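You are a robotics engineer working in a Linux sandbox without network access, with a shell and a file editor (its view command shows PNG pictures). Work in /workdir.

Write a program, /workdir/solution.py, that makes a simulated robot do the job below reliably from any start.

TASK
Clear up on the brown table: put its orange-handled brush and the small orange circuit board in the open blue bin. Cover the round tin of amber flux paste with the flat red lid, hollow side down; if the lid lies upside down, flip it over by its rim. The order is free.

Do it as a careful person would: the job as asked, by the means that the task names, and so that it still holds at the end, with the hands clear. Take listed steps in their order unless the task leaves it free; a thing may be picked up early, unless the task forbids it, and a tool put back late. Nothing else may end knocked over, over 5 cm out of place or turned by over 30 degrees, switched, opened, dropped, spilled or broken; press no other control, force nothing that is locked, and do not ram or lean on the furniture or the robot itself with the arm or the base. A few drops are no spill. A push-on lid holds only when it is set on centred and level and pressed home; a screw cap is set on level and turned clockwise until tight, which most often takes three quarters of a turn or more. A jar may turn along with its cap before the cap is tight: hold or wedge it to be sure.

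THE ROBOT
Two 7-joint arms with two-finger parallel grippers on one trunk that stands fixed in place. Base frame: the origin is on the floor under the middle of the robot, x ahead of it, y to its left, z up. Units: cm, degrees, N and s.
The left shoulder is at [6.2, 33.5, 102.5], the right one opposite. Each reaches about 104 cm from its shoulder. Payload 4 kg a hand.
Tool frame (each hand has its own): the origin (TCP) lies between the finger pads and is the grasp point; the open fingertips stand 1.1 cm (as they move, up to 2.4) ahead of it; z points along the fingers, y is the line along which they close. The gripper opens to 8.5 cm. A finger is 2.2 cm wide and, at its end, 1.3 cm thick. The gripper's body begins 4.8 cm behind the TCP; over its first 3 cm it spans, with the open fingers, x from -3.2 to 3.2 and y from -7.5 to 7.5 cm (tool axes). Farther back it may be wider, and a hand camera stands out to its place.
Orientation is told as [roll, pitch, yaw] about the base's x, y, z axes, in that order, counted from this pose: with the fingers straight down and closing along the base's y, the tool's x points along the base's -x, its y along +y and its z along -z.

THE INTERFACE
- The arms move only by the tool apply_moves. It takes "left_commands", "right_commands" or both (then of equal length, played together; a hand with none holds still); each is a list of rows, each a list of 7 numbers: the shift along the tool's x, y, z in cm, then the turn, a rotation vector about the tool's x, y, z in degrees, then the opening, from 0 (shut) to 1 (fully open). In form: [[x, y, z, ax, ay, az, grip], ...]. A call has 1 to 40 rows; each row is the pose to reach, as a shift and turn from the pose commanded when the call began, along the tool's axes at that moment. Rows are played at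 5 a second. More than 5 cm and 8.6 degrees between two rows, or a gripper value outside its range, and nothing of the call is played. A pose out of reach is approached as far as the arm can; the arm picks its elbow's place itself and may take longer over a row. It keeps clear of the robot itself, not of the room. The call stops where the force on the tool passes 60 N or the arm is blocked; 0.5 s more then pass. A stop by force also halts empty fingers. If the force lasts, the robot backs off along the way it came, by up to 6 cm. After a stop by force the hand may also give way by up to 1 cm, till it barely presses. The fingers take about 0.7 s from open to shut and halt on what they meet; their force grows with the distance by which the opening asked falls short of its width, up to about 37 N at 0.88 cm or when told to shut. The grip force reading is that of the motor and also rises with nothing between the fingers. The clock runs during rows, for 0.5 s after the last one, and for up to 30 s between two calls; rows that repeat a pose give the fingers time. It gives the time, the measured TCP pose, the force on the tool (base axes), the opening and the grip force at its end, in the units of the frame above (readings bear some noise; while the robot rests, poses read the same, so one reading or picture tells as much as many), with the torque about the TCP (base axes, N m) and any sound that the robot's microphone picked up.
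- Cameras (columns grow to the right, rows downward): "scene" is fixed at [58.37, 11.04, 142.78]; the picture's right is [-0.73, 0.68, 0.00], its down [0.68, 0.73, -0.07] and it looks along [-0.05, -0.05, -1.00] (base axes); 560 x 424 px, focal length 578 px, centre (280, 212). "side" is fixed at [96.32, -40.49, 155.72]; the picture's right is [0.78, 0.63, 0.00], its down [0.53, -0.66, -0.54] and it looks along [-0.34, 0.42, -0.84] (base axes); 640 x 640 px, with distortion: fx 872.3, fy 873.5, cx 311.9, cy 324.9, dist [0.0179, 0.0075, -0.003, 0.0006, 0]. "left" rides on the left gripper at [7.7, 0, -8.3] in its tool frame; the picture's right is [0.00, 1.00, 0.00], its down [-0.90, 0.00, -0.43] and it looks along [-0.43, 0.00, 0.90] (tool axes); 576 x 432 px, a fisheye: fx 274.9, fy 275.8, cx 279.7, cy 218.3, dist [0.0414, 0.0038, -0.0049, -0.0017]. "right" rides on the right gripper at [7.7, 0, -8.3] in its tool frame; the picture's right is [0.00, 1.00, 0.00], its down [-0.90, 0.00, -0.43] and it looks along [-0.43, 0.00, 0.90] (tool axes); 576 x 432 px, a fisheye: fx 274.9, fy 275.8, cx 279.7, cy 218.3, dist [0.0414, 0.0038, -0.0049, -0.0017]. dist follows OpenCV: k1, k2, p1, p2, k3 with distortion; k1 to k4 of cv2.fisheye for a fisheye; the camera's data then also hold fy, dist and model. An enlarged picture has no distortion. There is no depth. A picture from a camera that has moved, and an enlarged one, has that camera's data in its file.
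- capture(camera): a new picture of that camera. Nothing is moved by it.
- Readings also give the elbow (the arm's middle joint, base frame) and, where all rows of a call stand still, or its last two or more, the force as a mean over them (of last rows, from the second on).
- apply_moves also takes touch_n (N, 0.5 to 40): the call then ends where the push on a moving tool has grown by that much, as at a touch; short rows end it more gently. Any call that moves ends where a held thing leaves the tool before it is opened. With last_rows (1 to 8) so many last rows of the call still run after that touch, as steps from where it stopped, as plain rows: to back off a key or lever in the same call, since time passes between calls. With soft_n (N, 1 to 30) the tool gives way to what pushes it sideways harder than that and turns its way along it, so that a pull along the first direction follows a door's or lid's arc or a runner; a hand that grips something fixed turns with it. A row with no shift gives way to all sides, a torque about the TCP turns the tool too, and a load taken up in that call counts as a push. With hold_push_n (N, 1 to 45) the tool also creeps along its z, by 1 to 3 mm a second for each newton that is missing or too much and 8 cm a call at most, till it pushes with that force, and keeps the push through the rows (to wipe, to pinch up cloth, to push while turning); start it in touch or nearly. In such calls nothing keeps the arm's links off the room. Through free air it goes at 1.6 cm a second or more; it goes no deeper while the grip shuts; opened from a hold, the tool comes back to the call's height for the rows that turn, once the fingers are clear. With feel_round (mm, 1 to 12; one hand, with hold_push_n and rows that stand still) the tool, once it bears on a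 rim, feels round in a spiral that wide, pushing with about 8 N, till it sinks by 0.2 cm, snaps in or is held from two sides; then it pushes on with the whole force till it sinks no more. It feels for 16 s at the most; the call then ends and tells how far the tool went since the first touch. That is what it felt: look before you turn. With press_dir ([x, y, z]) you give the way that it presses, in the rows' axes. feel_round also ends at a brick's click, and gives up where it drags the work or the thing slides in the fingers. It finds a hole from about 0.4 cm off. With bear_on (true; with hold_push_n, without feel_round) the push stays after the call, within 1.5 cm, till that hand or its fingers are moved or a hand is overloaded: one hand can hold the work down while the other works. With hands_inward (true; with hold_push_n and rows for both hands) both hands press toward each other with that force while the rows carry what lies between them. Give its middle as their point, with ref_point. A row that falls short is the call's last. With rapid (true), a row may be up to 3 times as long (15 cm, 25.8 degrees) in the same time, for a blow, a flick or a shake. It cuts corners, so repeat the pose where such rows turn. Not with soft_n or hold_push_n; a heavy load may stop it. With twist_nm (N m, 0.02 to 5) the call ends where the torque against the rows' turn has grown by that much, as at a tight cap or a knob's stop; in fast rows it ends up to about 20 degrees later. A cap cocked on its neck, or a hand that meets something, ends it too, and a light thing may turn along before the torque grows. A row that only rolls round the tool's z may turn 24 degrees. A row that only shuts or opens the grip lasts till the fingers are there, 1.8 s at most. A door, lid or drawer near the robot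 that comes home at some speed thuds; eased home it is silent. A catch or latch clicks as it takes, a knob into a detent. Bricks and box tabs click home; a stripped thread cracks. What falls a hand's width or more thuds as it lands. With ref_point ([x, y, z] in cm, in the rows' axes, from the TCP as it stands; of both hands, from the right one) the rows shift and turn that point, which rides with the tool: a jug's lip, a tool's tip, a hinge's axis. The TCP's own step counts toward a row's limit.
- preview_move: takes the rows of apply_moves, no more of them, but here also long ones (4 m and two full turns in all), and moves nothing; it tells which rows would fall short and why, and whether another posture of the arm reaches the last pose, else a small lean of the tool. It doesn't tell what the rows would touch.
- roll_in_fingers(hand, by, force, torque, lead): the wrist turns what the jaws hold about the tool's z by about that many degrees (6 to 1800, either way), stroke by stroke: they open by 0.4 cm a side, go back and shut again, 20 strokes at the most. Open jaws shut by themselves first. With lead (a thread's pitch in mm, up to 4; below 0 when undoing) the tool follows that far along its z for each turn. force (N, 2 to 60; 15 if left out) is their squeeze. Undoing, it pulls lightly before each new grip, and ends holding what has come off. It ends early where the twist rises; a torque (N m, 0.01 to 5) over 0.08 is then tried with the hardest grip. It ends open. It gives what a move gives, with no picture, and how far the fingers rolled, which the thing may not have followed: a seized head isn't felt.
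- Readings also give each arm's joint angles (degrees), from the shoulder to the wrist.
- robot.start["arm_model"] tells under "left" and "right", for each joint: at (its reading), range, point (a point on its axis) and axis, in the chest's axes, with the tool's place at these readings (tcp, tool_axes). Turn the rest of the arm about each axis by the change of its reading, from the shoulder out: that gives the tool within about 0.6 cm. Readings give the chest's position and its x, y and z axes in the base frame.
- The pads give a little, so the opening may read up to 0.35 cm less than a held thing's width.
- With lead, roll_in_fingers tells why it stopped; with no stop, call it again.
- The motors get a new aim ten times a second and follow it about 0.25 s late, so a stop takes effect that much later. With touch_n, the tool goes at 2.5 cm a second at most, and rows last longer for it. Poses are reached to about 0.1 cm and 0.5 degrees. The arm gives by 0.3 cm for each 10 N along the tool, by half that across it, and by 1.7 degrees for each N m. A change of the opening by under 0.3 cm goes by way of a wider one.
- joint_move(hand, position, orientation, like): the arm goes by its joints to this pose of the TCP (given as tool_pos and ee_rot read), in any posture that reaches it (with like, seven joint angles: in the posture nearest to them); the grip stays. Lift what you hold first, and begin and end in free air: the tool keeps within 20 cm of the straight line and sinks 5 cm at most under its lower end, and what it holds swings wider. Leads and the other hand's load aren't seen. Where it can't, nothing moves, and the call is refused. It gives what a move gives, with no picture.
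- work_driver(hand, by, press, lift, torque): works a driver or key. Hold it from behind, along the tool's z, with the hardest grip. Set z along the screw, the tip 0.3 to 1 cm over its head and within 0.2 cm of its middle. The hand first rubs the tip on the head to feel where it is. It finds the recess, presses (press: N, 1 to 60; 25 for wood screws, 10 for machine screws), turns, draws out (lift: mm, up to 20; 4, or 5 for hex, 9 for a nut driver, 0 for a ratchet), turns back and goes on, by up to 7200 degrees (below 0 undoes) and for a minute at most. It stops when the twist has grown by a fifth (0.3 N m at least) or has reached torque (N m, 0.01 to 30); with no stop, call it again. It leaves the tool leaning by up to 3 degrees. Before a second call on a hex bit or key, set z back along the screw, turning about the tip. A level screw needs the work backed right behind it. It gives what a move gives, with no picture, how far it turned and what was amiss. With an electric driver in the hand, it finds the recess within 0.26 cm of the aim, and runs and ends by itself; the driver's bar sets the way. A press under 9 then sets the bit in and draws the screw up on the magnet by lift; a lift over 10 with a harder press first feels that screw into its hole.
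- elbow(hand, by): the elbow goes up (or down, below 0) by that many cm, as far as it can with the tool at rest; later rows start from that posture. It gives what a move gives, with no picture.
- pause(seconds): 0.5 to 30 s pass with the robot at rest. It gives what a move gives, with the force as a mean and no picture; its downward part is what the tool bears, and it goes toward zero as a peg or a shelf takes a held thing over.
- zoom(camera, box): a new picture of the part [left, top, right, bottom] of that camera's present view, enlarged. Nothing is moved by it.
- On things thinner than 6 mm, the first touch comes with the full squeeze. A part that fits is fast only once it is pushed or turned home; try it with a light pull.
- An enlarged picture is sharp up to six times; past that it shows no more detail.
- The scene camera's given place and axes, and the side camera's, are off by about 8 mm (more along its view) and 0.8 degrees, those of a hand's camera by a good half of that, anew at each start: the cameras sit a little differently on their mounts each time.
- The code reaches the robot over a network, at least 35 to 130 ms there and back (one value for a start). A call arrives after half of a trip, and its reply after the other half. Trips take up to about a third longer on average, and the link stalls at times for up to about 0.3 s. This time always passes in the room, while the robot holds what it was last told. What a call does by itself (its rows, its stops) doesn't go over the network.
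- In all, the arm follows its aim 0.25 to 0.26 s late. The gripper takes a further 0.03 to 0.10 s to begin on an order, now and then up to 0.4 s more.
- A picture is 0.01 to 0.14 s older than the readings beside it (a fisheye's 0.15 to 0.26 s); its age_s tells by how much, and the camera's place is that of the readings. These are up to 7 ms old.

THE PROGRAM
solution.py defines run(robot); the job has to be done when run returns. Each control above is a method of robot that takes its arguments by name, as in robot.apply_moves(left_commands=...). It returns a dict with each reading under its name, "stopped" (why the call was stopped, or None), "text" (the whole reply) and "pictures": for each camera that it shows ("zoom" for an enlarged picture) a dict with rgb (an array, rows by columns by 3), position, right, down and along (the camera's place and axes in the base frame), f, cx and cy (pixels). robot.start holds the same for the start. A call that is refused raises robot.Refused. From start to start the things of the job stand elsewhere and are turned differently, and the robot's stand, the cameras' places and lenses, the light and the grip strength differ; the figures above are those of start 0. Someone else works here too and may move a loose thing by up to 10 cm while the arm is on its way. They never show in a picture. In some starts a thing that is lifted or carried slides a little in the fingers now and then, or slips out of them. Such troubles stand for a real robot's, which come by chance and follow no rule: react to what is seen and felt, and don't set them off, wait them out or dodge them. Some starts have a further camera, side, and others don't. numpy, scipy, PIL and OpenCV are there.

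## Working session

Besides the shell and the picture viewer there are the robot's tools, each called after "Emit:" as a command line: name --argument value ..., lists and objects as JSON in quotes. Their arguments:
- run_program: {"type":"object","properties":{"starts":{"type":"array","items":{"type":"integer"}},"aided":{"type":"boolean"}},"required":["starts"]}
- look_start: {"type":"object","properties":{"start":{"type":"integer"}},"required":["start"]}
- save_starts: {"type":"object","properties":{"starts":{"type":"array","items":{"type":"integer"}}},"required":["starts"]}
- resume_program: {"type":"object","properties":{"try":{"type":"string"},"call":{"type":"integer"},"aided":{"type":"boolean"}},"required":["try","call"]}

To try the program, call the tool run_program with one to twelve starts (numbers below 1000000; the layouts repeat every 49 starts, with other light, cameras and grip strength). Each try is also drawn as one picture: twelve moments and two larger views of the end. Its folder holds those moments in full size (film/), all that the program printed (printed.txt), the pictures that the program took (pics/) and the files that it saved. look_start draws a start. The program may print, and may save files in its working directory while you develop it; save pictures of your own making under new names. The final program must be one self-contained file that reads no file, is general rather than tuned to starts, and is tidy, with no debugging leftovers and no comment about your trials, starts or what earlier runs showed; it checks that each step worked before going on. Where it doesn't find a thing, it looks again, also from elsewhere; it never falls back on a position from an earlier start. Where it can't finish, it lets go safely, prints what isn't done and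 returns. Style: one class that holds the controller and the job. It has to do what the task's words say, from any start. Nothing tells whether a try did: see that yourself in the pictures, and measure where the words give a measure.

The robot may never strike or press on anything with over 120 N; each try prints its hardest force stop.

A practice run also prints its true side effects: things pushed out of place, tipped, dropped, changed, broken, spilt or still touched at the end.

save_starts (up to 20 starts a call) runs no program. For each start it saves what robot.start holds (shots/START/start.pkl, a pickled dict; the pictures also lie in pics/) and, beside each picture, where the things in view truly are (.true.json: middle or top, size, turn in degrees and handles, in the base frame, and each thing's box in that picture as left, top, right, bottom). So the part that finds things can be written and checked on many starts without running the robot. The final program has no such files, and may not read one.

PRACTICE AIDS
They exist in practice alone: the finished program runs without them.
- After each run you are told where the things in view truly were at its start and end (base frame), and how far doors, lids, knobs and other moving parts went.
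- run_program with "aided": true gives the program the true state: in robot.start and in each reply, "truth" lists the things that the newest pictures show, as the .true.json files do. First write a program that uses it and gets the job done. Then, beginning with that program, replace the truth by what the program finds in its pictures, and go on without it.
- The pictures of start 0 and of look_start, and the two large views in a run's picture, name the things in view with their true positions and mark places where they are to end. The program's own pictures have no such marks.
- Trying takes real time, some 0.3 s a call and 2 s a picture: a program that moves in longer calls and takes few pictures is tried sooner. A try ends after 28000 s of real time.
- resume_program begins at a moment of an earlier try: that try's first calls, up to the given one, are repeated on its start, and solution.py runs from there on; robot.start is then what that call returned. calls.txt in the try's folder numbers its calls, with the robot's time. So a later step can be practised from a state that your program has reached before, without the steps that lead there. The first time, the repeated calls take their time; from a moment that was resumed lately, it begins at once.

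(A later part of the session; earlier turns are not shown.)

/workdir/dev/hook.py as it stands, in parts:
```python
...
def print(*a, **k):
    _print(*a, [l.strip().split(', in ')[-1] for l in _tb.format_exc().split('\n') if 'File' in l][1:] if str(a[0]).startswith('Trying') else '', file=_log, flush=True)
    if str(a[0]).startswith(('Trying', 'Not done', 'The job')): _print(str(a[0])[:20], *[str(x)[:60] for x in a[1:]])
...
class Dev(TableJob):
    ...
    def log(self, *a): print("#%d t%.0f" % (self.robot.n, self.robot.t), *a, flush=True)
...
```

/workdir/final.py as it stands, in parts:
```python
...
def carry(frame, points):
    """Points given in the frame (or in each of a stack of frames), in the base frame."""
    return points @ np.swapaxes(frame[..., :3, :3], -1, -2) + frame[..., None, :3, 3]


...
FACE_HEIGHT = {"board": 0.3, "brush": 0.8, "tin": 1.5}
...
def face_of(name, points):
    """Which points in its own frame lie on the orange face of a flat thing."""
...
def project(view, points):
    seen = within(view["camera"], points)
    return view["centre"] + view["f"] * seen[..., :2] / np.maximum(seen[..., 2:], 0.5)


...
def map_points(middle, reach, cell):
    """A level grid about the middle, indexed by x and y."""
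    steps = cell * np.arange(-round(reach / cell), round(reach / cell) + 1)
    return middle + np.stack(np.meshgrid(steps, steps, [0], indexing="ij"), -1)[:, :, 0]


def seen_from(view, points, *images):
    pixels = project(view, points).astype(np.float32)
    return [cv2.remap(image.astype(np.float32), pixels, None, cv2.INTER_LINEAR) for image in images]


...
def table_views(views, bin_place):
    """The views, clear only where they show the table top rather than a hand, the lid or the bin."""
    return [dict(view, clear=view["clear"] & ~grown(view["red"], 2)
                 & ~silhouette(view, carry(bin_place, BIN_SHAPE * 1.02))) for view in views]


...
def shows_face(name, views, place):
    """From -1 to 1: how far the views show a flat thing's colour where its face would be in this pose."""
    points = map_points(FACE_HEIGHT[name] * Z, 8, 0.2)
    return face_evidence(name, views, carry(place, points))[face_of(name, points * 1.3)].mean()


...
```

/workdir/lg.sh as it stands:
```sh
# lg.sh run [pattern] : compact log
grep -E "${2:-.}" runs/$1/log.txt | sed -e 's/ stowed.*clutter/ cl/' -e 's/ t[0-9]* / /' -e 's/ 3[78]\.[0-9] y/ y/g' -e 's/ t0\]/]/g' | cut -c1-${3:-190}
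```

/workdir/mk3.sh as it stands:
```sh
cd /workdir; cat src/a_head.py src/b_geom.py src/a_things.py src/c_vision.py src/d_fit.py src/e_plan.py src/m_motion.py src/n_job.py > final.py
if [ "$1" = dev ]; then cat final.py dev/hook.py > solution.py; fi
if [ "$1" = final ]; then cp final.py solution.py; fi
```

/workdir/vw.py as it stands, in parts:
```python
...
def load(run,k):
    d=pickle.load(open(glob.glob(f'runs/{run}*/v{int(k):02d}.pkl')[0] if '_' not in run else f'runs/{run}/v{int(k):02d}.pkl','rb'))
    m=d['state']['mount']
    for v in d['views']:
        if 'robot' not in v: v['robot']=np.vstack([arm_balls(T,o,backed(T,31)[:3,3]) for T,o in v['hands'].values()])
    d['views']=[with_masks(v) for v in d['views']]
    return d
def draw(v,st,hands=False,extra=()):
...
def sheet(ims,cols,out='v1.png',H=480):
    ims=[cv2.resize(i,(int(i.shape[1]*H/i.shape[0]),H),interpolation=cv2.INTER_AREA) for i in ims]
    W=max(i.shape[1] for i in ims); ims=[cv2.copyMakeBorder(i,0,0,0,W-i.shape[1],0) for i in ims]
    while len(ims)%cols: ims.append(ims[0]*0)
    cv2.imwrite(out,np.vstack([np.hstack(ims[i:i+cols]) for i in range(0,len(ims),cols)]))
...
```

```bash
cd /workdir && sh lg.sh 040_start322 . 330 | grep -B6 -A3 -E 'Trying'; echo; sh lg.sh 040_start306 'Trying|pinch|stop|snd|fetch|short' 230
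```

```text
#21 fetch lid ['8.3 l T', '8.3 l T', '9.0 l T'] 
#29 glance v4 bi li bo br ti 
#30 pinch left tool [56.9 17.1 55.2 y164 t134] in thing [8.51 0.   2.61] [-0.24  0.   -0.97] LOOSE 
#32   feel False short [-0.02  0.03  0.05] 
#34   felt [-0.01 -0.05 -0.05] w 1.24 
#35   short 2.3 cm 0.7 deg [ -31.1  125.9 -108.7   61.6   84.1   80.9  175. ] ['left hand out of reach, approached as far as the arm can: row 3 (row 3: joint 2, 7 at its end (1 is at the shoulder); short by 0.6 cm and 1.0 degrees)'] 
Trying again: the left hand did not arrive (None) ['begin_next', 'fetch', 'fetch', 'lift_out', 'must_move', 'must_move']
#41 load v5 True moved 0.61 cm 3.2 deg [58.0 20.8 62.9 y-105 t57] (e-0.02,0.11,0.11 t57) w 1.24 
#44 glance v6 bi bo br ti 
#51 load v7 True moved 0.07 cm 1.2 deg [63.0 -5.0 55.0 y-162 t1] (e-0.01,-0.03,0.06 t0) w 1.24 

#21 fetch brush ['5.1 l T', '5.5 l T', '5.5 l T'] 
#32 pinch left tool [45.4 1.6 40.4 y-163 t168] in thing [-4.    0.    2.57] [-0.21  0.   -0.98]  
#34   feel True short [0.2  0.12 1.21] 
   #38 stop: stopped in row 10 (left hand): the held thing left the tool; the commanded pose is now the 
#38   short 4.2 cm 0.4 deg [  12.    87.9  -40.    75.2 -127.7  -43.2  -81.4] [] 
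Trying again: the brush has left the fingers ['begin_next', 'fetch', 'fetch', 'lift_out', 'must_move', 'must_move', 'move', 'play', 'play', 'lose_load']
#48 fetch brush ['4.0 l T', '4.6 l T', '5.4 l T'] 
#57 pinch left tool [45.4 1.3 40.3 y-163 t180] in thing [-2.5   0.    2.39] [ 0.  0. -1.]  
#59   feel True short [-0.05  0.14  1.12] 
   #63 stop: stopped in row 9 (left hand): the held thing left the tool; the commanded pose is now the  
#63   short 6.0 cm 0.2 deg [  22.4   83.8  -27.7   83.2 -114.3  -30.4 -104.7] [] 
Trying again: the brush has left the fingers ['begin_next', 'fetch', 'fetch', 'lift_out', 'must_move', 'must_move', 'move', 'play', 'play', 'lose_load']
#73 fetch brush ['4.5 l T', '4.7 l T', '4.9 l T'] 
#84 pinch left tool [46.1 1.6 40.3 y17 t180] in thing [-1.   0.   2.4] [ 0.  0. -1.]  
#86   feel True short [0.1  0.08 1.1 ] 
   #97 stop: stopped in row 20 (left hand): the held thing left the tool; the commanded pose is now the 
Trying again: the brush has left the fingers ['deliver', 'lower', 'lower', 'move', 'play', 'play', 'lose_load']
#107 fetch board ['11.2 l T', '11.8 l T', '11.9 l T'] 
#116 pinch left tool [58.0 -2.4 39.5 y1 t168] in thing [2.63 0.   1.98] [ 0.21  0.   -0.98]  
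#118   feel True short [-0.26 -0.    1.06] 
   #122 stop: stopped in row 8 (left hand): the held thing left the tool; the commanded pose is now the  
#122   short 6.1 cm 0.1 deg [ 36.9  84.5  -1.9  65.3  24.9  22.5 -60.2] [] 
Trying again: the board has left the fingers ['begin_next', 'fetch', 'fetch', 'lift_out', 'must_move', 'must_move', 'move', 'play', 'play', 'lose_load']
#133 fetch board ['10.5 l T', '11.7 l T', '12.4 l T'] 
#142 pinch left tool [56.5 -2.3 39.6 y-1 t161] in thing [-0.92  0.    2.05] [-0.33  0.   -0.95]  
#144   feel True short [-0.43  0.05  1.01] 
   #145 stop: stopped in row 5 (left hand): the held thing left the tool; the commanded pose is now the  
Trying again: the board has left the fingers ['deliver', 'check_load', 'lose_load']
   #152 stop: stopped in row 1 (left hand): the held thing left the tool; the commanded pose is now the  
Trying again: the left arm was stopped on its way (stopped in row 1 (left hand): the held thing left the tool; the commanded pose is now the measured one) ['survey', 'survey', 'park', 'travel', 'travel', 'check_not_stopped']
#161 fetch lid ['3.1 l H', '3.4 l H', '3.6 l H'] 
#168 pinch left tool [46.3 17.3 40.8 y-89 t178] in thing [ 0.   -4.76 -2.2 ] [0. 0. 1.]  
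#170   feel True short [-0.07 -0.01  0.73] 
   #174 stop: stopped in row 3 (left hand): the held thing left the tool; the commanded pose is now the  
#174   short 12.8 cm 0.5 deg [ 61.6 106.2  57.9  94.7  67.7 -59.4 -47. ] [] 
Trying again: the lid has left the fingers ['begin_next', 'fetch', 'fetch', 'lift_out', 'must_move', 'must_move', 'move', 'play', 'play', 'lose_load']
#184 fetch lid ['3.7 l H', '3.9 l H', '4.0 l H'] 
#192 pinch left tool [46.3 21.8 41.0 y91 t174] in thing [ 4.49 -4.76 -2.32] [-0.12  0.    0.99]  
#194   feel True short [-0.02  0.14  0.62] 
   #198 stop: stopped in row 11 (left hand): the held thing left the tool; the commanded pose is now the 
#198   short 3.4 cm 0.3 deg [ 51.1  93.5  58.2 108.8  70.6 -66.6 153.6] [] 
Trying again: the lid has left the fingers ['begin_next', 'fetch', 'fetch', 'lift_out', 'must_move', 'must_move', 'move', 'play', 'play', 'lose_load']
#208 fetch lid ['3.3 l H', '3.5 l H', '3.6 l H'] 
#216 pinch left tool [46.3 19.3 40.9 y91 t179] in thing [ 2.1  -4.76 -2.2 ] [0. 0. 1.]  
#218   feel True short [-0.01 -0.01  0.61] 
   #222 stop: stopped in row 12 (left hand): the held thing left the tool; the commanded pose is now the 
#222   short 1.3 cm 0.2 deg [ 57.7  89.7  58.5 106.1  80.5 -58.6 139.6] [] 
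Trying again: the lid has left the fingers ['begin_next', 'fetch', 'fetch', 'lift_out', 'must_move', 'must_move', 'move', 'play', 'play', 'lose_load']
#231 fetch lid ['3.0 l H', '3.1 l H', '3.4 l H'] 
#239 pinch left tool [42.0 17.1 40.9 y97 t178] in thing [ 0.   -4.76 -2.2 ] [0. 0. 1.]  
#241   feel True short [-0.02 -0.06  0.71] 
   #245 stop: stopped in row 7 (left hand): the held thing left the tool; the commanded pose is now the  
#245   short 7.5 cm 0.5 deg [ 61.5  94.2  49.4 107.3  70.3 -51.8 136.8] [] 
Trying again: the lid has left the fingers ['begin_next', 'fetch', 'fetch', 'lift_out', 'must_move', 'must_move', 'move', 'play', 'play', 'lose_load']
#255 fetch lid ['3.0 l H', '3.3 l H', '3.3 l H'] 
#263 pinch left tool [42.0 15.0 40.9 y98 t179] in thing [-2.1  -4.76 -2.2 ] [0. 0. 1.]  
#265   feel True short [-0.09 -0.01  0.72] 
#290 pinch right tool [46.7 1.5 68.2 y161 t94] in thing [-9.    0.    2.15] [ 0.47  0.   -0.88]  
#292   feel True short [-0.08 -0.23  0.04] 
#317   feel True short [-0.04  0.06  0.35] 
```

```bash
cd /workdir && cat src/c_vision.py && cat vw.py dj.py
```

```text
# ---------------------------------------------------------------- cameras

def project(view, points):
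    seen = within(view["camera"], points)
    return view["centre"] + view["f"] * seen[..., :2] / np.maximum(seen[..., 2:], 0.5)


def meeting_points(eyes, ways):
    """For pairs of rays (2, n, 3): the midpoint of their nearest approach, and the angle by which they miss."""
    normal = np.cross(ways[0], ways[1])
    gap, size = eyes[1] - eyes[0], (normal ** 2).sum(-1) + 1e-9
    depths = np.array([(np.cross(gap, way) * normal).sum(-1) / size for way in ways[::-1]])
    miss = (gap * normal).sum(-1) / np.sqrt(size) / np.abs(depths).mean(0)
    return (eyes + depths[..., None] * ways).mean(0), np.where(depths.min(0) > 5, miss, 1.0)


def calibrate(views):
    """How each hand's camera sits on its mount, from features seen twice, and where those features are."""
    sift = cv2.SIFT_create(contrastThreshold=0.02)
    features = [sift.detectAndCompute(cv2.cvtColor(view["rgb"], cv2.COLOR_RGB2GRAY), None) for view in views]
    pairs, sights = [], []
    for pair in itertools.combinations(range(len(views)), 2):
        (points_a, looks_a), (points_b, looks_b) = (features[i] for i in pair)
        for best, second in cv2.BFMatcher().knnMatch(looks_a, looks_b, 2):
            if best.distance < 0.75 * second.distance:
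                pairs.append(pair)
                sights.append([[*(points[k].pt - views[i]["centre"] - 0.25) / views[i]["f"], 1] for i, points, k in zip(
                    pair, (points_a, points_b), (best.queryIdx, best.trainIdx))])
    pairs, sights = np.array(pairs).T, unit(np.swapaxes(sights, 0, 1))

    def mounts(values):
        return {hand: small_pose(part) for hand, part in zip(HANDS, values.reshape(2, 6))}

    def meet(values, used):
        cameras = np.array([view["nominal"] @ mounts(values)[view["hand"]] for view in views])[pairs[:, used]]
        return meeting_points(cameras[..., :3, 3], (cameras[..., :3, :3] @ sights[:, used, :, None])[..., 0])

    values, every = np.zeros(12), slice(None)
    for gate in (0.05, 0.015, 0.005):
        used = np.abs(meet(values, every)[1]) < gate
        values = least_squares(lambda v: np.append(meet(v, used)[1] * 4 / gate, v * 3), values, loss="cauchy").x
    points, miss = meet(values, every)
    return mounts(values), points[np.abs(miss) < 0.003]


import sys,pickle,glob,os,numpy as np
os.system('sh mk3.sh x')
exec(open('final.py').read())
np.set_printoptions(precision=2,suppress=True,linewidth=200)
def load(run,k):
    d=pickle.load(open(glob.glob(f'runs/{run}*/v{int(k):02d}.pkl')[0] if '_' not in run else f'runs/{run}/v{int(k):02d}.pkl','rb'))
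    m=d['state']['mount']
    for v in d['views']:
        if 'robot' not in v: v['robot']=np.vstack([arm_balls(T,o,backed(T,31)[:3,3]) for T,o in v['hands'].values()])
    d['views']=[with_masks(v) for v in d['views']]
    return d
def draw(v,st,hands=False,extra=()):
    im=np.ascontiguousarray(v['rgb'][...,::-1]).copy()
    def pts(P,c,r=1):
        for p in project(v,P).clip(-999,9999): cv2.circle(im,(int(round(p[0])),int(round(p[1]))),r,c,-1)
    if st['lid'] is not None: pts(carry(st['lid'],LID_SHAPE),(0,255,0))
    L=st['load']
    if L:
        P=v['hands'][L['hand']][0]@L['place']
        pts(carry(P,LID_SHAPE if L['name']=='lid' else body_balls(L['name'])[:,:3]),(0,255,255))
    for n,P in st['things'].items():
        g=map_points(np.zeros(3),9,.1); f=face_of(n,g); e=f&~(cv2.erode(f.astype(np.uint8),np.ones((3,3)))>0)
        pts(carry(P,g[e][::5]+FACE_HEIGHT[n]*Z),(255,255,0),0)
    if st['bin'] is not None: pts(carry(st['bin'],np.vstack([BIN_SHAPE,BIN_EDGES])),(255,0,255),2)
    for P in extra: pts(P,(255,255,255))
    cs,_=cv2.findContours(v['clear'],cv2.RETR_LIST,cv2.CHAIN_APPROX_NONE)
    if not hands: cv2.drawContours(im,cs,-1,(200,200,200),1)
    else:
        for T,o in v['hands'].values():
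            b=placed(T,hand_balls(o))
            for p,z,r in zip(project(v,b[:,:3]),within(v['camera'],b[:,:3])[:,2],b[:,3]):
                if z>r+2.5: cv2.circle(im,p.astype(int).tolist(),int(v['f']*r/z),(0,255,0),1)
    return im
def sheet(ims,cols,out='v1.png',H=480):
    ims=[cv2.resize(i,(int(i.shape[1]*H/i.shape[0]),H),interpolation=cv2.INTER_AREA) for i in ims]
    W=max(i.shape[1] for i in ims); ims=[cv2.copyMakeBorder(i,0,0,0,W-i.shape[1],0) for i in ims]
    while len(ims)%cols: ims.append(ims[0]*0)
    cv2.imwrite(out,np.vstack([np.hstack(ims[i:i+cols]) for i in range(0,len(ims),cols)]))
if __name__=='__main__':
    ims=[]; H=int(os.environ.get('H',480))
    for a in sys.argv[1:]:
        p=a.split(':'); d=load(p[0],p[1])
        for i,v in enumerate(d['views']):
            if len(p)<3 or str(i) in p[2]: ims.append(draw(v,d['state'],hands=len(p)>2 and 'h' in p[2]) if not(len(p)>2 and 'r' in p[2]) else v['rgb'][...,::-1])
    sheet(ims,min(len(ims),int(os.environ.get('C',3))),H=H)
exec(open('vw.py').read().split("if __name__")[0])
class R:
    class Refused(Exception): pass
def job(run,k):
    d=load(run,k); s=int(run.split('start')[1]); r=R(); r.start=pickle.load(open(f'shots/{s%49}/start.pkl','rb')); j=TableJob(r)
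    for a,b in d['state'].items(): setattr(j,a,b[:,:3] if a=="clutter" else b)
    for h,(T,o) in d['views'][0]['hands'].items():
        j.aim[h]=T; j.reading=dict(j.reading,**{h+'_grip_width':o,h+'_tool_pos':T[:3,3],h+'_ee_rot':reading_angles(T)})
    return j,d
```

```bash
cd /workdir && cat src/d_fit.py
```

```text
# ---------------------------------------------------------------- finding things in pictures

def colour_masks(rgb):
    """Where the picture is red (lid), blue (bin), orange (board, handle, paste), green (board's back) or washed out."""
    r, g, b = np.moveaxis(cv2.GaussianBlur(rgb.astype(np.float32), (0, 0), 0.5), 2, 0)
    yellowness = (g - b) / np.maximum(r - b, 1)
    tests = {"red": (r - g, (r - np.maximum(g, b) > 0.2 * r + 8) & (yellowness < 0.17)),
             "blue": (b - r, (b - r > 0.22 * b + 6) & (b - g > 0.15 * b)),
             "green": (g - b, (g - b > 0.3 * g + 10) & (g - r > 0.15 * g + 5)),
             "orange": (r - b, (r - b > 0.33 * r + 10) & (yellowness > 0.25) & (yellowness < 0.85))}
    masks = {"glare": ((b > 100) & (r - b > 28) | (b > 185)) & ~tests["orange"][1]}
    for name, (strength, passed) in tests.items():
        passed &= strength > 0.42 * cv2.dilate(strength * passed, np.ones((3, 3)))
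        masks[name] = cv2.morphologyEx(passed.astype(np.uint8), cv2.MORPH_OPEN, np.ones((3, 3)))
    return masks


def hidden_by(view, parts):
    """Where these balls, taken a little larger, hide the picture."""
    rows, columns = view["rgb"].shape[:2]
    pixels = combined(np.arange(1.5, rows, 4), np.arange(1.5, columns, 4))[:, ::-1]
    rays = unit(np.column_stack([pixels - view["centre"], np.full(len(pixels), view["f"])]))
    middles = within(view["camera"], parts[:, :3])
    sines = (parts[:, 3] + 0.3) / np.linalg.norm(middles, axis=1)
    hit = (rays @ unit(middles[sines < 0.65]).T > np.sqrt(1 - sines[sines < 0.65] ** 2)).any(1)
    return cv2.resize(hit.reshape(-1, len(np.arange(1.5, columns, 4))).astype(np.uint8), (columns, rows))


def with_masks(view):
    """Adds the colour masks to the view, and "clear": where neither the picture's border nor the robot is near."""
    hidden = hidden_by(view, view["robot"])
    clear = np.pad(1 - grown(hidden, 3)[4:-4, 4:-4], 4)
    return dict(view, clear=clear, **{name: mask & ~hidden for name, mask in colour_masks(view["rgb"]).items()})


def sample(image, pixels, order=0):
    """The image's values at the pixels, 0 beyond its border."""
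    return ndimage.map_coordinates(image, [pixels[..., 1], pixels[..., 0]], order=order)


def grown(mask, pixels):
    size = 2 * int(pixels) + 1
    return cv2.dilate(mask.astype(np.uint8), cv2.getStructuringElement(cv2.MORPH_ELLIPSE, (size, size)))


def silhouette(view, points, margin=0.0):
    """Where the hull of the points, or what lies within the margin of it, shows in the picture."""
    points = (points[:, None] + margin * unit(combined(*[(-1, 0.01, 1)] * 3))).reshape(-1, 3)
    corners = cv2.convexHull(project(view, points).clip(-5000, 5000).astype(np.int32))
    return cv2.fillConvexPoly(np.zeros_like(view["clear"]), corners, 1)


def coloured_spots(views, colour, table):
    """Points over the table that have the colour in as many views as any."""
    reach = np.arange(-TABLE_HALF - 4, TABLE_HALF + 4, 1.5)
    points = table + combined(reach, reach, np.arange(0.7, 18, 1.5))
    votes = sum(sample(grown(view[colour], 3), project(view, points)).astype(int) for view in views)
    return points[votes >= max(2, np.sort(votes)[-15])]


def tangent_planes(view, colour, spots, clear, margin):
    """Planes through the camera that touch the coloured patches at the spots all round, within the margin of them.

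    Each is a normal, an offset, and whether the patch ends in the clear there or may go on behind something.
    Where the patch runs on past the margin, the plane is one that no shape can touch.
    """
    region = silhouette(view, spots, margin)
    labels = cv2.connectedComponents(view[colour] & region)[1]
    mask = np.isin(labels, sample(labels, project(view, spots))) & (labels > 0)
    if mask.sum() < 80:
        return np.zeros((0, 5))
    hull = cv2.convexHull(cv2.findNonZero(mask.astype(np.uint8)))[:, 0].astype(float)
    sides = np.roll(hull, -1, 0) - hull
    long = sides[np.linalg.norm(sides, axis=1) > 0.08 * np.linalg.norm(sides, axis=1).sum()]
    angles = np.concatenate([np.radians(np.arange(0, 360, 9)), np.repeat(np.arctan2(-long[:, 0], long[:, 1]), 2)])
    ways = np.column_stack([np.cos(angles), np.sin(angles)])
    touching = hull[(ways @ hull.T).argmax(1)]
    reach = ((touching - view["centre"]) * ways).sum(1) + 0.1
    normals = unit(np.column_stack([ways, -reach / view["f"]])) @ view["camera"][:3, :3].T
    sliver = mask.sum() < 0.15 * silhouette(view, spots).sum()
    planes = np.column_stack([normals, normals @ view["camera"][:3, 3], sample(clear, touching) * (not sliver)])
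    planes[sample(grown(1 - region, 2), touching) > 0, :4] = 0, 0, 0, -1
    return planes


def outline_misfit(planes, shape, poses):
    """From 0 to about 1: how badly the shape, in each pose, touches the planes."""
    beyond = (carry(poses, shape) @ planes[:, :3].T).max(1) - planes[:, 3]
    counted = np.where(beyond > 0, planes[:, 4], 1 + planes[:, 4]) * beyond ** 2 / (beyond ** 2 + 0.2 ** 2)
    return counted.sum(1) / max(planes[:, 4].sum(), 1)


def fit_outline(planes, shape, seeds, upright=False, widest=2.0):
    """Move each seed pose till the shape touches the planes. It may pass a plane where it is hidden from view.

    Gives the poses, the best first, and their misfits.
    """
    normals, offsets, free = planes[:, :3], planes[:, 3], planes[:, 4]
    poses, moving = np.array(seeds), np.array([1, 1, 0, 0, 0, 1]) if upright else np.ones(6)
    for scale in np.geomspace(widest, 0.12, 26):
        arms = shape @ poses[:, :3, :3].transpose(0, 2, 1)
        arms = np.take_along_axis(arms, (normals @ arms.transpose(0, 2, 1)).argmax(2)[..., None], 1)
        beyond = ((arms + poses[:, None, :3, 3]) * normals).sum(2) - offsets
        weights = np.where(beyond > 0, free / (1 + (beyond / scale) ** 2) ** 1.5, 1 / (1 + (beyond / scale / 2) ** 2))
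        slopes = np.concatenate([np.broadcast_to(normals, arms.shape), np.cross(arms, normals) / 6], 2) * moving
        weighted = (slopes * weights[..., None]).transpose(0, 2, 1)
        steps = -np.linalg.solve(weighted @ slopes + 0.3 * np.eye(6), weighted @ beyond[..., None])[..., 0]
        poses[:, :3, 3] += steps[:, :3]
        poses[:, :3, :3] = Rotation.from_rotvec(steps[:, 3:] / 6).as_matrix() @ poses[:, :3, :3]
    misfits = outline_misfit(planes, shape, poses)
    order = np.argsort(misfits)
    return poses[order], misfits[order]


def bin_planes(views, spots):
    return np.vstack([tangent_planes(view, "blue", spots, view["clear"] & ~grown(view["red"], 4), 22)
                      for view in views])


def find_bin(views, table):
    """The bin's pose, or None. Its low wall is at the end through which more is seen that is not blue."""
    spots = coloured_spots(views, "blue", table)
    if not len(spots):
        return None
    seeds = [flat_pose(*spots.mean(0)[:2], table[2], yaw) for yaw in range(0, 180, 20)]
    poses, misfits = fit_outline(bin_planes(views, spots), BIN_SHAPE, seeds, upright=True)

    def openness(place):
        gap = carry(place, combined(np.arange(-5, 5.5), (-11.4,), np.arange(8, 11.8, 0.6)))
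        return sum(sample(view["clear"] & ~grown(view["blue"] | view["red"], 1) & (view["rgb"].max(2) > 70),
                          project(view, gap)).sum() for view in views)

    return max(poses[0], poses[0] @ flat_pose(0, 0, 0, 180), key=openness) if misfits[0] < 0.8 else None


def lid_planes(views, spots, bin_place, margin):
    planes = []
    for view in views:
        edges = project(view, carry(bin_place, BIN_EDGES)).clip(-5000, 5000).astype(np.int32)
        thickness = int(0.8 * view["f"] / distance_between(view["camera"], bin_place)) + 2
        clear = cv2.polylines(view["clear"].copy(), [edges], True, 0, thickness)
        planes.append(tangent_planes(view, "red", spots, clear, margin))
    return np.vstack(planes)


def ring_vote(views, lid):
    """From -1 to 1: whether the shading of the raised ring shows on the face that this pose makes the top."""
    votes, insets = [], np.arange(1.2, 2.7, 0.1)
    for view in views:
        facing = unit(within(lid, view["camera"][:3, 3]))[2]
        shading, usable, ripples = np.log(view["rgb"][..., :2].sum(2) + 10.0), view["red"] & view["clear"], []
        for normal, half in ((X, 2.2), (-X, 2.2), (Y, 5), (-Y, 5)):
            strip = (normal * (np.abs(normal) @ LID_HALF - insets)[:, None, None] + 0.6 * np.sign(facing) * Z
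                     + np.cross(Z, normal) * np.linspace(-half, half, 15)[:, None])
            pixels = project(view, carry(lid, strip))
            whole = sample(usable, pixels).all(0)
            if whole.sum() > 5:
                profile = np.median(sample(shading, pixels, order=1)[:, whole], axis=1)
                ripples.append(np.std(profile - np.polyval(np.polyfit(insets, profile, 1), insets)))
        if abs(facing) > 0.6 and len(ripples) > 2:
            votes.append(np.sign(facing) * np.clip(np.log(np.sort(ripples)[:2].mean() / 0.015 + 1e-6) * 2, -1, 1))
    return sum(votes) / max(len(votes), 2)


def refit_lid(views, lid, bin_place, margins):
    """Fit the lid's pose to its outline within ever narrower margins. Gives the pose and its misfit."""
    nudges = np.array([pose(shift * Z, turn(X, roll)) for shift in (-0.7, 0, 0.7) for roll in (-8, 0, 8)])
    for margin in margins:
        planes = lid_planes(views, carry(lid, body_balls("lid")[:, :3]), bin_place, margin + 0.85)
        if planes[:, 4].sum() < 20:
            return lid, np.inf
        poses, misfits = fit_outline(planes, LID_SHAPE, lid @ nudges, widest=margin / 3 + 0.2)
        lid = poses[0]
    return lid, misfits[0]


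def track_lid(views, guess, bin_place):
    """The lid's pose if it is near the guess, else None."""
    fits = [refit_lid(views, guess, bin_place, (4, 1.8, 0.7)[first:]) for first in range(3)]
    lid, misfit = min(fits, key=lambda fit: fit[1])
    return lid if misfit < 0.5 and distance_between(lid, guess) < 6 and angle_between(lid, guess) < 45 else None


def either_way_up(views, guess, bin_place, known=None):
    """Fit the lid near the guess with the side up that its outline and shading, and a known pose, speak for."""
    def badness(fit):
        lid, misfit = fit
        as_known = known is not None and distance_between(lid, known) < 2 and lid[:3, 2] @ known[:3, 2] > 0.9
        return misfit - 0.12 * ring_vote(views, lid) - 0.2 * as_known

    sides = (guess, guess @ pose(-0.5 * Z, turn(X, 180)))
    return min((refit_lid(views, side, bin_place, (1.2,)) for side in sides), key=badness)


def find_lid(views, table, bin_place, known):
    """The pose of the lid at rest, or None."""
    spots = coloured_spots(views, "red", table)
    if not len(spots):
        return None
    seeds = [pose(spots.mean(0), Rotation.from_euler("xyz", angles, degrees=True).as_matrix())
             for angles in combined(range(0, 360, 60), (-50, 0, 50), range(0, 180, 45))]
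    rough = fit_outline(lid_planes(views, spots, bin_place, 9), LID_SHAPE, seeds)[0][0]
    lid, misfit = either_way_up(views, rough, bin_place, known)
    return lid if misfit < 0.7 and carry(lid, LID_SHAPE)[:, 2].min() > table[2] - 0.8 else None


# ---------------------------------------------------------------- maps of the table top

def map_points(middle, reach, cell):
    """A level grid about the middle, indexed by x and y."""
    steps = cell * np.arange(-round(reach / cell), round(reach / cell) + 1)
    return middle + np.stack(np.meshgrid(steps, steps, [0], indexing="ij"), -1)[:, :, 0]


def seen_from(view, points, *images):
    pixels = project(view, points).astype(np.float32)
    return [cv2.remap(image.astype(np.float32), pixels, None, cv2.INTER_LINEAR) for image in images]


def best_match(evidence, template, points):
    match = cv2.filter2D(evidence.astype(np.float32), -1, template.astype(np.float32), borderType=cv2.BORDER_CONSTANT)
    return match.max(), points[np.unravel_index(match.argmax(), match.shape)]


def find_table(views, features):
    """The middle of the table top: the level that bears most features, and on it a dark square amid pale floor."""
    heights = features[np.all(np.abs(features - WORKPLACE) < (30, 30, 20), axis=1), 2]
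    if len(heights) < 40:
        return None
    level = max(heights, key=lambda z: (np.abs(heights - z) < 0.3).sum())
    points = map_points([*WORKPLACE[:2], np.median(heights[np.abs(heights - level) < 0.5])], 45, 0.25)
    grey, seen = np.sum([seen_from(view, points, view["rgb"].min(2) * free, free) for view in views
                         for free in [view["clear"] & ~view["blue"] & ~view["red"]]], axis=0)
    grey = grey / np.maximum(seen, 0.01)
    beyond = np.abs(map_points(np.zeros(3), TABLE_HALF + 2, 0.25)).max(2) - TABLE_HALF
    return best_match((grey - np.median(grey[seen > 0])) * (seen > 0), np.sign(beyond) * (beyond > -2), points)[1]


def off_table(table, points):
    return np.abs(points - table)[..., :2].max(-1) - TABLE_HALF


def table_views(views, bin_place):
    """The views, clear only where they show the table top rather than a hand, the lid or the bin."""
    return [dict(view, clear=view["clear"] & ~grown(view["red"], 2)
                 & ~silhouette(view, carry(bin_place, BIN_SHAPE * 1.02))) for view in views]


def bin_views(views, bin_place):
    """The views, clear only where they look in through the top of the bin."""
    mouth = carry(bin_place, combined((-6.8, 6.8), (-11, 9.8), (BIN_HEIGHT,)))
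    return [dict(view, clear=view["clear"] & ~grown(view["red"], 2) & silhouette(view, mouth)) for view in views]


def box_shadows(view, things):
    """Where the flat things show in the picture."""
    corners = [carry(place, combined(*[(-1, 1)] * 3) * half) for place, half in flat_boxes(things)]
    return np.max([np.zeros_like(view["clear"]), *[silhouette(view, box, 0.25) for box in corners]], axis=0)


def face_evidence(name, views, points):
    """At each point: 1 where the views show the colour of the thing's face, -1 where not, 0 where it is hidden.

    Sharp views count more. A board that has fallen on its parts shows its back, a little higher up.
    """
    coloured, seen = np.zeros((2, *points.shape[:2]))
    for view in views:
        sight = view["camera"][:3, 3] - points
        weight = (view["f"] * sight[..., 2] / (sight ** 2).sum(-1) / 4.5) ** 2
        face, clear = seen_from(view, points, view["orange"] & view["clear"], view["clear"] & ~view["glare"])
        if name == "board":
            face += seen_from(view, points + 0.6 * Z, view["green"] & view["clear"])[0]
        coloured, seen = coloured + weight * face, seen + weight * clear
    return np.minimum(2.5 * coloured - seen, seen) / np.maximum(seen, 1)


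def shows_face(name, views, place):
    """From -1 to 1: how far the views show a flat thing's colour where its face would be in this pose."""
    points = map_points(FACE_HEIGHT[name] * Z, 8, 0.2)
    return face_evidence(name, views, carry(place, points))[face_of(name, points * 1.3)].mean()


def find_flat(name, views, surface, taken, near=None):
    """The best pose for a flat thing on the level surface with this middle, and its match (up to 1).

    It lies apart from the things taken and, if a pose is given, near that.
    """
    span = {"tin": 1, "board": 180, "brush": 360}[name]
    stages = [(TABLE_HALF + 5, 0.3, range(0, span, 8)), (10, 0.1, sorted(range(-5, 6), key=abs)[:span])]
    middle, yaw = (surface, 0) if near is None else (near[:3, 3], np.degrees(np.arctan2(near[1, 0], near[0, 0])))
    for reach, cell, turns in stages[near is not None:]:
        points = map_points([*middle[:2], surface[2] + FACE_HEIGHT[name]], reach, cell)
        evidence = face_evidence(name, views, points)
        if name == "board":     # pale and dark parts stand on it
            evidence = ndimage.grey_closing(evidence, size=round(0.9 / cell))
        evidence = np.where(off_table(surface, points) > 0, np.minimum(evidence, 0), evidence)
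        for other, place in taken.items():
            evidence[grown(face_of(other, within(place, points)), 0.4 / cell) > 0] = -0.3
        matches = []
        for change in turns:
            face = face_of(name, map_points(np.zeros(3), 9, cell) @ turn(Z, yaw + change))
            rim = grown(face, 0.95 / cell) > grown(face, 0.15 / cell)
            matches.append((*best_match(evidence, (face / face.sum() - rim / rim.sum()) / 2, points), yaw + change))
        score, middle, yaw = max(matches, key=lambda match: match[0])
    return flat_pose(*middle[:2], surface[2], yaw), score


def face_matches(name, views, poses):
    """Up to 1: how well the face of a flat thing, in each pose, matches what the views show."""
    grid = map_points(FACE_HEIGHT[name] * Z, 9, 0.45)
    face = face_of(name, grid)
    rim = grown(face, 2) > face
    signs = (face / face.sum() - rim / rim.sum())[face | rim] / 2
    return face_evidence(name, views, carry(poses, grid[face | rim])) @ signs


def find_astray(name, views, table, boxes, chance):
    """The best pose for a flat thing that may have fallen on or against any of the boxes, and its match (up to 1)."""
    views = [dict(view, face=(view["orange"] | view["green"]) & view["clear"]) for view in views]
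    spots = coloured_spots(views, "face", table)
    if not len(spots):
        return pose(table), 0
    end_for_end, turning = flat_pose(-5 * (name == "brush"), 0, 0, 180), np.array([1, 1, name == "board"])
    poses = many_poses(chance.choice(spots, 1500), "ZYX", chance.uniform(-1, 1, (1500, 3)) * (180, 60, 50) * turning)
    for spread in np.geomspace(1.5, 0.08, 18):
        parts = placed(poses, body_balls(name))
        height = lowest(parts) - table[2]
        adrift = np.abs(np.minimum(height, gap_to_boxes(parts, boxes)))
        scores = face_matches(name, views, poses) + 0.2 * (poses[:, 2, 2] - 1) - 0.1 * np.maximum(0, adrift - 0.4)
        best, steps = poses[np.argsort(-scores)[:16]], chance.normal(0, spread, (320, 6))
        nudged = np.repeat(best, 20, 0) @ many_poses(steps[:, :3], "ZYX", 10 * steps[:, 3:] * turning)
        poses = np.concatenate([best, best @ end_for_end, nudged])
    return best[0], scores.max()


def find_clutter(views, table, things):
    """Points on the table, apart from the things, where something is yellow or far darker or paler than around."""
    points = map_points(table + 0.3 * Z, TABLE_HALF - 0.8, 0.1)
    odd, seen = np.zeros((2, *points.shape[:2]))
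    for view in views:
        rgb, covered = seen_from(view, points, view["rgb"], (view["clear"] ^ 1) | box_shadows(view, things))
        grey, free = cv2.GaussianBlur(rgb.mean(2), (0, 0), 0.6), covered < 0.01
        contrast = np.log((grey + 6) / (cv2.medianBlur(grey.astype(np.uint8), 21) + 6.0)) * free
        contrast -= contrast.sum(0) / np.maximum(free.sum(0), 60)       # the joints between the table's planks
        yellow = rgb[..., 1] - rgb[..., 2] > 0.25 * rgb[..., 1] + 10
        odd += free * np.clip(contrast ** 2, 0.3 * yellow, 0.5)
        seen += free
    return points[::3, ::3][cv2.blur(odd / np.maximum(seen, 1.5), (6, 6))[::3, ::3] > 0.06]
```

```bash
cd /workdir && cat > t35.py <<'EOF'
exec(open('vw.py').read().split("if __name__")[0])
ims=[]
for run,k in (('040_start317',20),('040_start319',18)):
    d=load(run,k); st=d['state']
    tin=st['things']['tin']
    for v in d['views']:
        tv=table_views([v],st['bin'])
        print(run,v['hand'],'face',shows_face('tin',tv,tin))
        im=draw(v,st)
        m=np.zeros_like(im); m[v['red']>0]=(0,0,200); m[v['orange']>0]=(0,160,255); m[v['blue']>0]=(200,0,0); m[(v['glare']>0)&(v['red']==0)&(v['blue']==0)]=(120,120,120)
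        p=project(v,tin[:3,3]).astype(int); cv2.circle(m,p.tolist(),5,(255,255,0),1)
        p=np.clip(p,130,np.array(im.shape[1::-1])-130)
        c=lambda x:x[p[1]-130:p[1]+130,p[0]-130:p[0]+130]
        ims.append(np.vstack([c(im),c(m)]))
    print('all',shows_face('tin',table_views(d['views'],st['bin']),tin))
sheet(ims,len(ims),H=520)
EOF
python3 t35.py
```

```text
040_start317 left face 0.5097144218380592
all 0.5097144218380592
040_start319 right face -0.0020133053221288513
040_start319 left face -1.0
all -0.9815262582960712
```

View /workdir/v1.png

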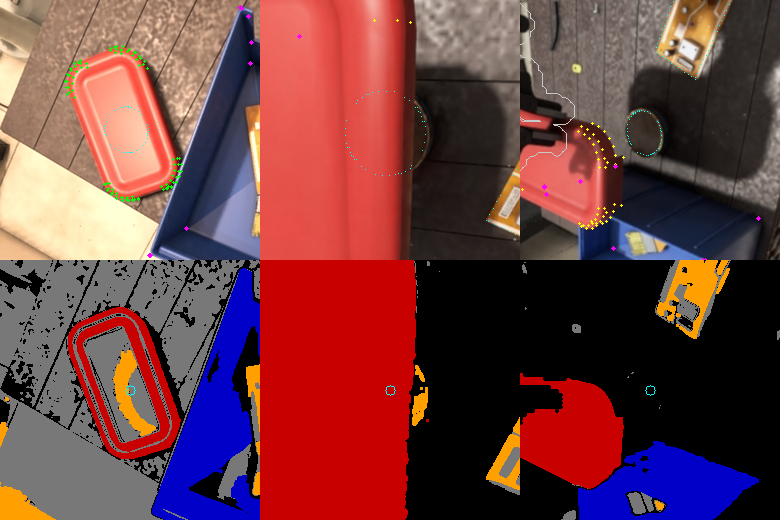

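```bash
cd /workdir && cat src/a_head.py | sed -n 1,80p; ls -d runs/*/v01.pkl | wc -l; ls runs/*/v*.pkl | wc -l; nproc; free -g | head -2; df -h /workdir | tail -1
```

```text
"""Put the brush and the circuit board in the blue bin and cover the flux tin with the red lid.

The hand cameras first learn how they sit on their mounts and find the table. Each round then looks at everything
anew, chooses what to move and how, and carries that out with checks by sight, touch and the width of the grip. The
lid is always held by its rim; to turn it over, one hand stands it on edge and the other takes it from its top side.

Units are cm, degrees, N and s. A pose is a 4 x 4 matrix; unless said otherwise it is in the base frame.
"""
import itertools

import cv2
import numpy as np
from scipy import ndimage
from scipy.optimize import least_squares
from scipy.spatial import cKDTree
from scipy.spatial.transform import Rotation

HANDS = ("left", "right")
OTHER = {"left": "right", "right": "left"}
SIDE = {"left": 1, "right": -1}
X, Y, Z = np.eye(3)

# The robot.
FINGERS_DOWN = np.diag([-1.0, 1.0, -1.0])
FULL_OPENING = 8.5
CAMERA_PLACE = np.array([7.7, 0.0, -8.3])
CAMERA_AXES = np.array([[0.0, -0.9026, -0.4305], [1.0, 0.0, 0.0], [0.0, -0.4305, 0.9026]])
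WRIST_BEHIND_TCP = 30.95
UPPER_ARM, FOREARM = 42.1, 31.4

# Where a low table in front of the robot is first looked for.
WORKPLACE = np.array([59.0, 4.0, 38.0])

CLEARANCE = 2.5             # hands and loads pass so high over the bin
APPROACH = 2.5              # the last stretch toward a grasp runs along the fingers
LOOKING_DISTANCE = 12.0     # a hand looks at a held lid from so far back
RELEASE_GAP = 0.9           # the fingers open so much wider than a flat thing to let it go
GOOD_MATCH = 0.54           # a flat thing is taken as found from this match with its shape on
MOST_MISSES = 3             # after so many failed grasps a thing is dragged to another place
MOST_STEPS = 24


102
2954
2
               total        used        free      shared  buff/cache   available
Mem:               3           0           3           0           0           3
/dev/vda        252G  7.6G   74G  10% /
```

```bash
cd /workdir && cat > t36.py <<'EOF'
exec(open('vw.py').read().split("if __name__")[0])
for run,k in (('040_start319',18),('040_start319',22)):
    d=load(run,k); st=d['state']; tin=st['things']['tin']
    for v in d['views']:
        g=map_points(FACE_HEIGHT['tin']*Z,8,.4); f=face_of('tin',g*1.3)
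        P=carry(tin,g); rgb,=seen_from(v,P,v['rgb'])
        ring=(np.hypot(g[...,0],g[...,1])>4.5)&(np.hypot(g[...,0],g[...,1])<6)
        print(v['hand'],np.percentile(rgb[f],[10,50,90],axis=0).round().tolist(),np.percentile(rgb[ring],[10,50,90],axis=0).round().tolist(), np.percentile(v['rgb'].max(2),[5,25,50,75]))
print(d['truth']['tin of flux paste'])
EOF
python3 t36.py
```

```text
right [[79.0, 32.0, 25.0], [216.0, 75.0, 68.0], [226.0, 89.0, 81.0]] [[32.0, 24.0, 21.0], [211.0, 69.0, 62.0], [231.0, 93.0, 86.0]] [ 38. 117. 165. 229.]
left [[50.0, 39.0, 33.0], [58.0, 47.0, 41.0], [65.0, 53.0, 47.0]] [[8.0, 7.0, 7.0], [38.0, 31.0, 30.0], [120.0, 108.0, 102.0]] [ 24.  53. 110. 202.]
right [[77.0, 26.0, 19.0], [204.0, 66.0, 59.0], [217.0, 85.0, 78.0]] [[29.0, 21.0, 19.0], [201.0, 66.0, 59.0], [222.0, 91.0, 83.0]] [ 37. 112. 156. 220.]
left [[46.0, 36.0, 31.0], [54.0, 43.0, 37.0], [60.0, 49.0, 43.0]] [[6.0, 5.0, 6.0], [33.0, 27.0, 26.0], [114.0, 103.0, 98.0]] [ 22.  50. 104. 192.]
{'name': 'tin of flux paste', 'centre': [60.3, 12.4, 38.8], 'size': [6.0, 6.0, 1.6], 'yaw': -90.0, 'tilt': 0, 'foot_top_z': [38.0, 39.6]}
```

```bash
cd /workdir && grep -n "def same_place" -A6 src/*.py; grep -n "def flat_grasps\|def all_grasps\|def brush_grasps\|def lid_grasps" src/*.py; sed -n '/def all_grasps/,/^$/p' src/e_plan.py; grep -n "brush" src/e_plan.py src/a_things.py
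```

```text
src/b_geom.py:69:def same_place(a, b):
src/b_geom.py-70-    """Whether two sightings (None: not seen) agree."""
src/b_geom.py-71-    return a is b or (a is not None and b is not None and distance_between(a, b) < 0.6)
src/b_geom.py-72-
src/b_geom.py-73-
src/b_geom.py-74-def between(a, b, step, turn_step):
src/b_geom.py-75-    """Poses along the straight way from a (left out) to b."""
src/e_plan.py:67:def all_grasps():
def all_grasps():
    """The board's thin edge is held by the corners of leaning fingertips, lightly: else they ride up over it."""
    sides = [(np.array([x, side * 4.9, 0]), side * Y) for side in (1, -1) for x in (-4.2, -2.1, 0, 2.1, 4.2)]
    ends = [(side * 8.7 * X, side * X) for side in (1, -1)]
    corners = [(np.array([7.1 * a, 3.5 * b, 0]), unit([a, b, 0])) for a, b in combined((1, -1), (1, -1))]
    leans, flips = (-12, 12, -19, 19, -27, 27, -35, 35), (1, -1)
    return {
        "lid": [rim_grasp(*rim, True, pitch, 0, flip) for rim in sides + ends for pitch in (86, 76, 69, 62)
                for flip in flips]
        + [rim_grasp(*rim, True, pitch, lean, flip) for rim in corners for pitch in (86, 79) for lean in (0, -6, 6)
           for flip in flips]
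        + [rim_grasp(*rim, False, pitch, lean, flip) for rim in sides + ends + corners for pitch in (90, 80, 97, 104)
           for lean in (0, -7, 7, -13, 13, -20, 20, -26, 26) for flip in flips],
        "board": [flat_grasp(x, 6.3, opening, 5.85, lean, flip, 0.5 * abs(x) + 2 * (8 - opening))
                  for x in (0, -1.5, 1.5, -3, 3) for opening in (8, 7.2) for lean in leans for flip in flips],
        "brush": [flat_grasp(x, width, width + 1.5, 0, lean, flip, 0.4 * abs(x + 1))
                  for x, width in ((3.6, 3.3), (-1, 1.6), (-2.5, 1.7), (-4.5, 1.8), (-6, 1.9))
                  for lean in (0, *leans) for flip in flips]}

src/e_plan.py:82:        "brush": [flat_grasp(x, width, width + 1.5, 0, lean, flip, 0.4 * abs(x + 1))
src/a_things.py:80:# Flat things have their frame on the table under their middle, x along them (the brush: toward its bristles).
src/a_things.py:82:HALF_SIZE = {"board": (5.1, 3.15, 0.7), "brush": (7.85, 1.7, 0.55), "tin": (3.0, 3.0, 0.8)}
src/a_things.py:83:FLAT_BOXES = {"board": [(0, 0, HALF_SIZE["board"])], "brush": [(-3.5, 0, (4.35, 1, 0.55)), (4.35, 0, (3.5, 1.7, 0.55))],
src/a_things.py:85:FACE_HEIGHT = {"board": 0.3, "brush": 0.8, "tin": 1.5}
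```

```bash
cd /workdir && cat > t37.py <<'EOF'
import glob,re,numpy as np
for f in sorted(glob.glob('runs/*/log.txt')):
    L=open(f).read().split('\n'); pos=None; g=None; cur=None; pend=None; short=None
    for l in L:
        m=re.search(r'brush\[([-\d.]+) ([-\d.]+) ([-\d.]+) y(-?\d+)',l)
        if 'survey' in l and pend is not None:
            if m:
                p=np.array([float(x) for x in m.groups()]); a=np.radians(pend[0][3]); d=p[:2]-pend[0][:2]
                print(f.split('/')[1],'grasp',pend[1],'short',pend[2],'along %.1f across %.1f turn %.0f'%(d@[np.cos(a),np.sin(a)],d@[-np.sin(a),np.cos(a)],p[3]-pend[0][3]))
            else: print(f.split('/')[1],'grasp',pend[1],'short',pend[2],'same' if ' br ' in l else 'gone')
            pend=None
        if m: pos=np.array([float(x) for x in m.groups()])
        m=re.search(r'fetch (\w+)',l)
        if m and l.startswith('#'): cur=m.group(1)
        m=re.search(r'pinch .* in thing \[(.*?)\] \[(.*?)\]',l)
        if m and cur=='brush': g=(m.group(1).split()[0],m.group(2).split()[0])
        m=re.search(r'short ([\d.]+) cm',l)
        if m: short=m.group(1)
        if 'brush has left' in l and 'lift_out' in l: pend=(pos,g,short)
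EOF
python3 t37.py
```

```text
022_start4 grasp ('2.85', '0.33') short None same
035_start248 grasp ('-4.5', '0.') short 7.0 along -0.9 across 1.2 turn -1
040_start306 grasp ('-4.', '-0.21') short 4.2 along -1.5 across -0.1 turn 0
040_start306 grasp ('-2.5', '0.') short 6.0 along -0.9 across -0.1 turn 0
```

```bash
cd /workdir && cat > t38.py <<'EOF'
import glob,re,numpy as np,collections
C=collections.defaultdict(list)
for f in sorted(glob.glob('runs/*/log.txt')):
    if int(f.split('/')[1][:3])<18: continue
    L=open(f).read().split('\n'); cur=None; g=None
    for l in L:
        m=re.search(r'^#.* fetch (\w+)',l)
        if m: cur=m.group(1)
        m=re.search(r'pinch .* in thing \[(.*?)\] \[(.*?)\]',l)
        if m and cur=='brush':
            x,a=float(m.group(1).split()[0]),float(m.group(2).split()[0]); g=min((3.6,-1,-2.5,-4.5,-6),key=lambda v:abs(v-(x+2.3*a)))
        if g is not None and ('Trying' in l or 'survey' in l):
            C[g].append('ok' if 'survey' in l else f.split('/')[1]+':'+l[14:44]); g=None
for g in C: print(g,C[g].count('ok'),[x for x in C[g] if x!='ok'])
EOF
python3 t38.py
cat > t39.py <<'EOF'
import glob,pickle,numpy as np
# is the screw in the clutter map?
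n=0;out=[]
for f in sorted(glob.glob('runs/0[234]*/v04.pkl')):
    d=pickle.load(open(f,'rb')); st=d['state']; b=st['things'].get('brush')
    if b is None or 'clutter' not in st or not len(st['clutter']): continue
    c=st['clutter'][:,:2]; s=b[:2,3]+[-6.9,-0.1]
    out.append(round(float(np.linalg.norm(c-s,axis=1).min()),1))
print(out)
EOF
python3 t39.py
```

```text
-2.5 45 ['018_start4:the fingers met something too ', '018_start4:the fingers met something too ', '018_start4:the fingers met something too ', '018_start4:the fingers met something too ', '028_start13:the brush has left the fingers', '028_start2:the brush has left the fingers', '028_start8:the brush has left the fingers', '029_start13:the brush has left the fingers', '029_start19:the brush has left the fingers', '029_start6:the brush has left the fingers', '033_start196:the brush has left the fingers', '034_start21:the brush has left the fingers', '034_start42:the brush has left the fingers', '034_start47:the brush has left the fingers', '036_start11:the brush met something on its', '040_start306:the brush has left the fingers']
-4.5 12 ['018_start4:the left hand did not arrive (', '028_start6:the brush has left the fingers', '034_start10:the brush has left the fingers', '034_start14:the brush has left the fingers', '035_start248:the brush has left the fingers', '040_start306:the brush has left the fingers']
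-1 6 ['018_start4:the fingers met something too ', '018_start4:the fingers met something too ', '018_start4:the brush has left the fingers', '040_start306:the brush has left the fingers']
3.6 14 ['022_start4:the brush has left the fingers', '022_start4:the brush has left the fingers', '029_start17:the brush has left the fingers', '034_start3:the brush has left the fingers', '035_start254:the brush has left the fingers']
-6 7 []
[0.1, 0.1, 0.1, 0.1, 0.1, 0.1, 0.1, 0.0, 0.1, 0.1, 0.1, 0.1, 0.1, 0.1, 0.0, 0.1, 0.1, 0.1, 0.1, 0.1, 0.1, 0.1, 0.1, 0.1, 0.1, 0.1, 0.1, 0.1, 0.1, 0.1, 0.1, 0.1, 0.1, 0.1, 0.1, 0.1, 0.1, 0.1, 0.1, 0.1, 0.1, 0.1, 0.1, 0.1, 0.1, 0.1, 0.1, 0.0, 0.1, 0.1, 0.1, 0.0, 0.1, 0.1, 0.1, 0.1, 0.1, 0.0, 0.1, 0.0, 0.1, 0.1, 0.1, 0.1, 0.1, 0.1, 0.1, 0.0, 0.1, 0.1, 0.1, 0.1, 0.1, 0.1, 0.1, 0.1, 0.0, 0.1, 0.1, 0.1, 0.1, 0.1, 0.0, 0.1, 0.0, 0.1, 0.1, 0.1]
```

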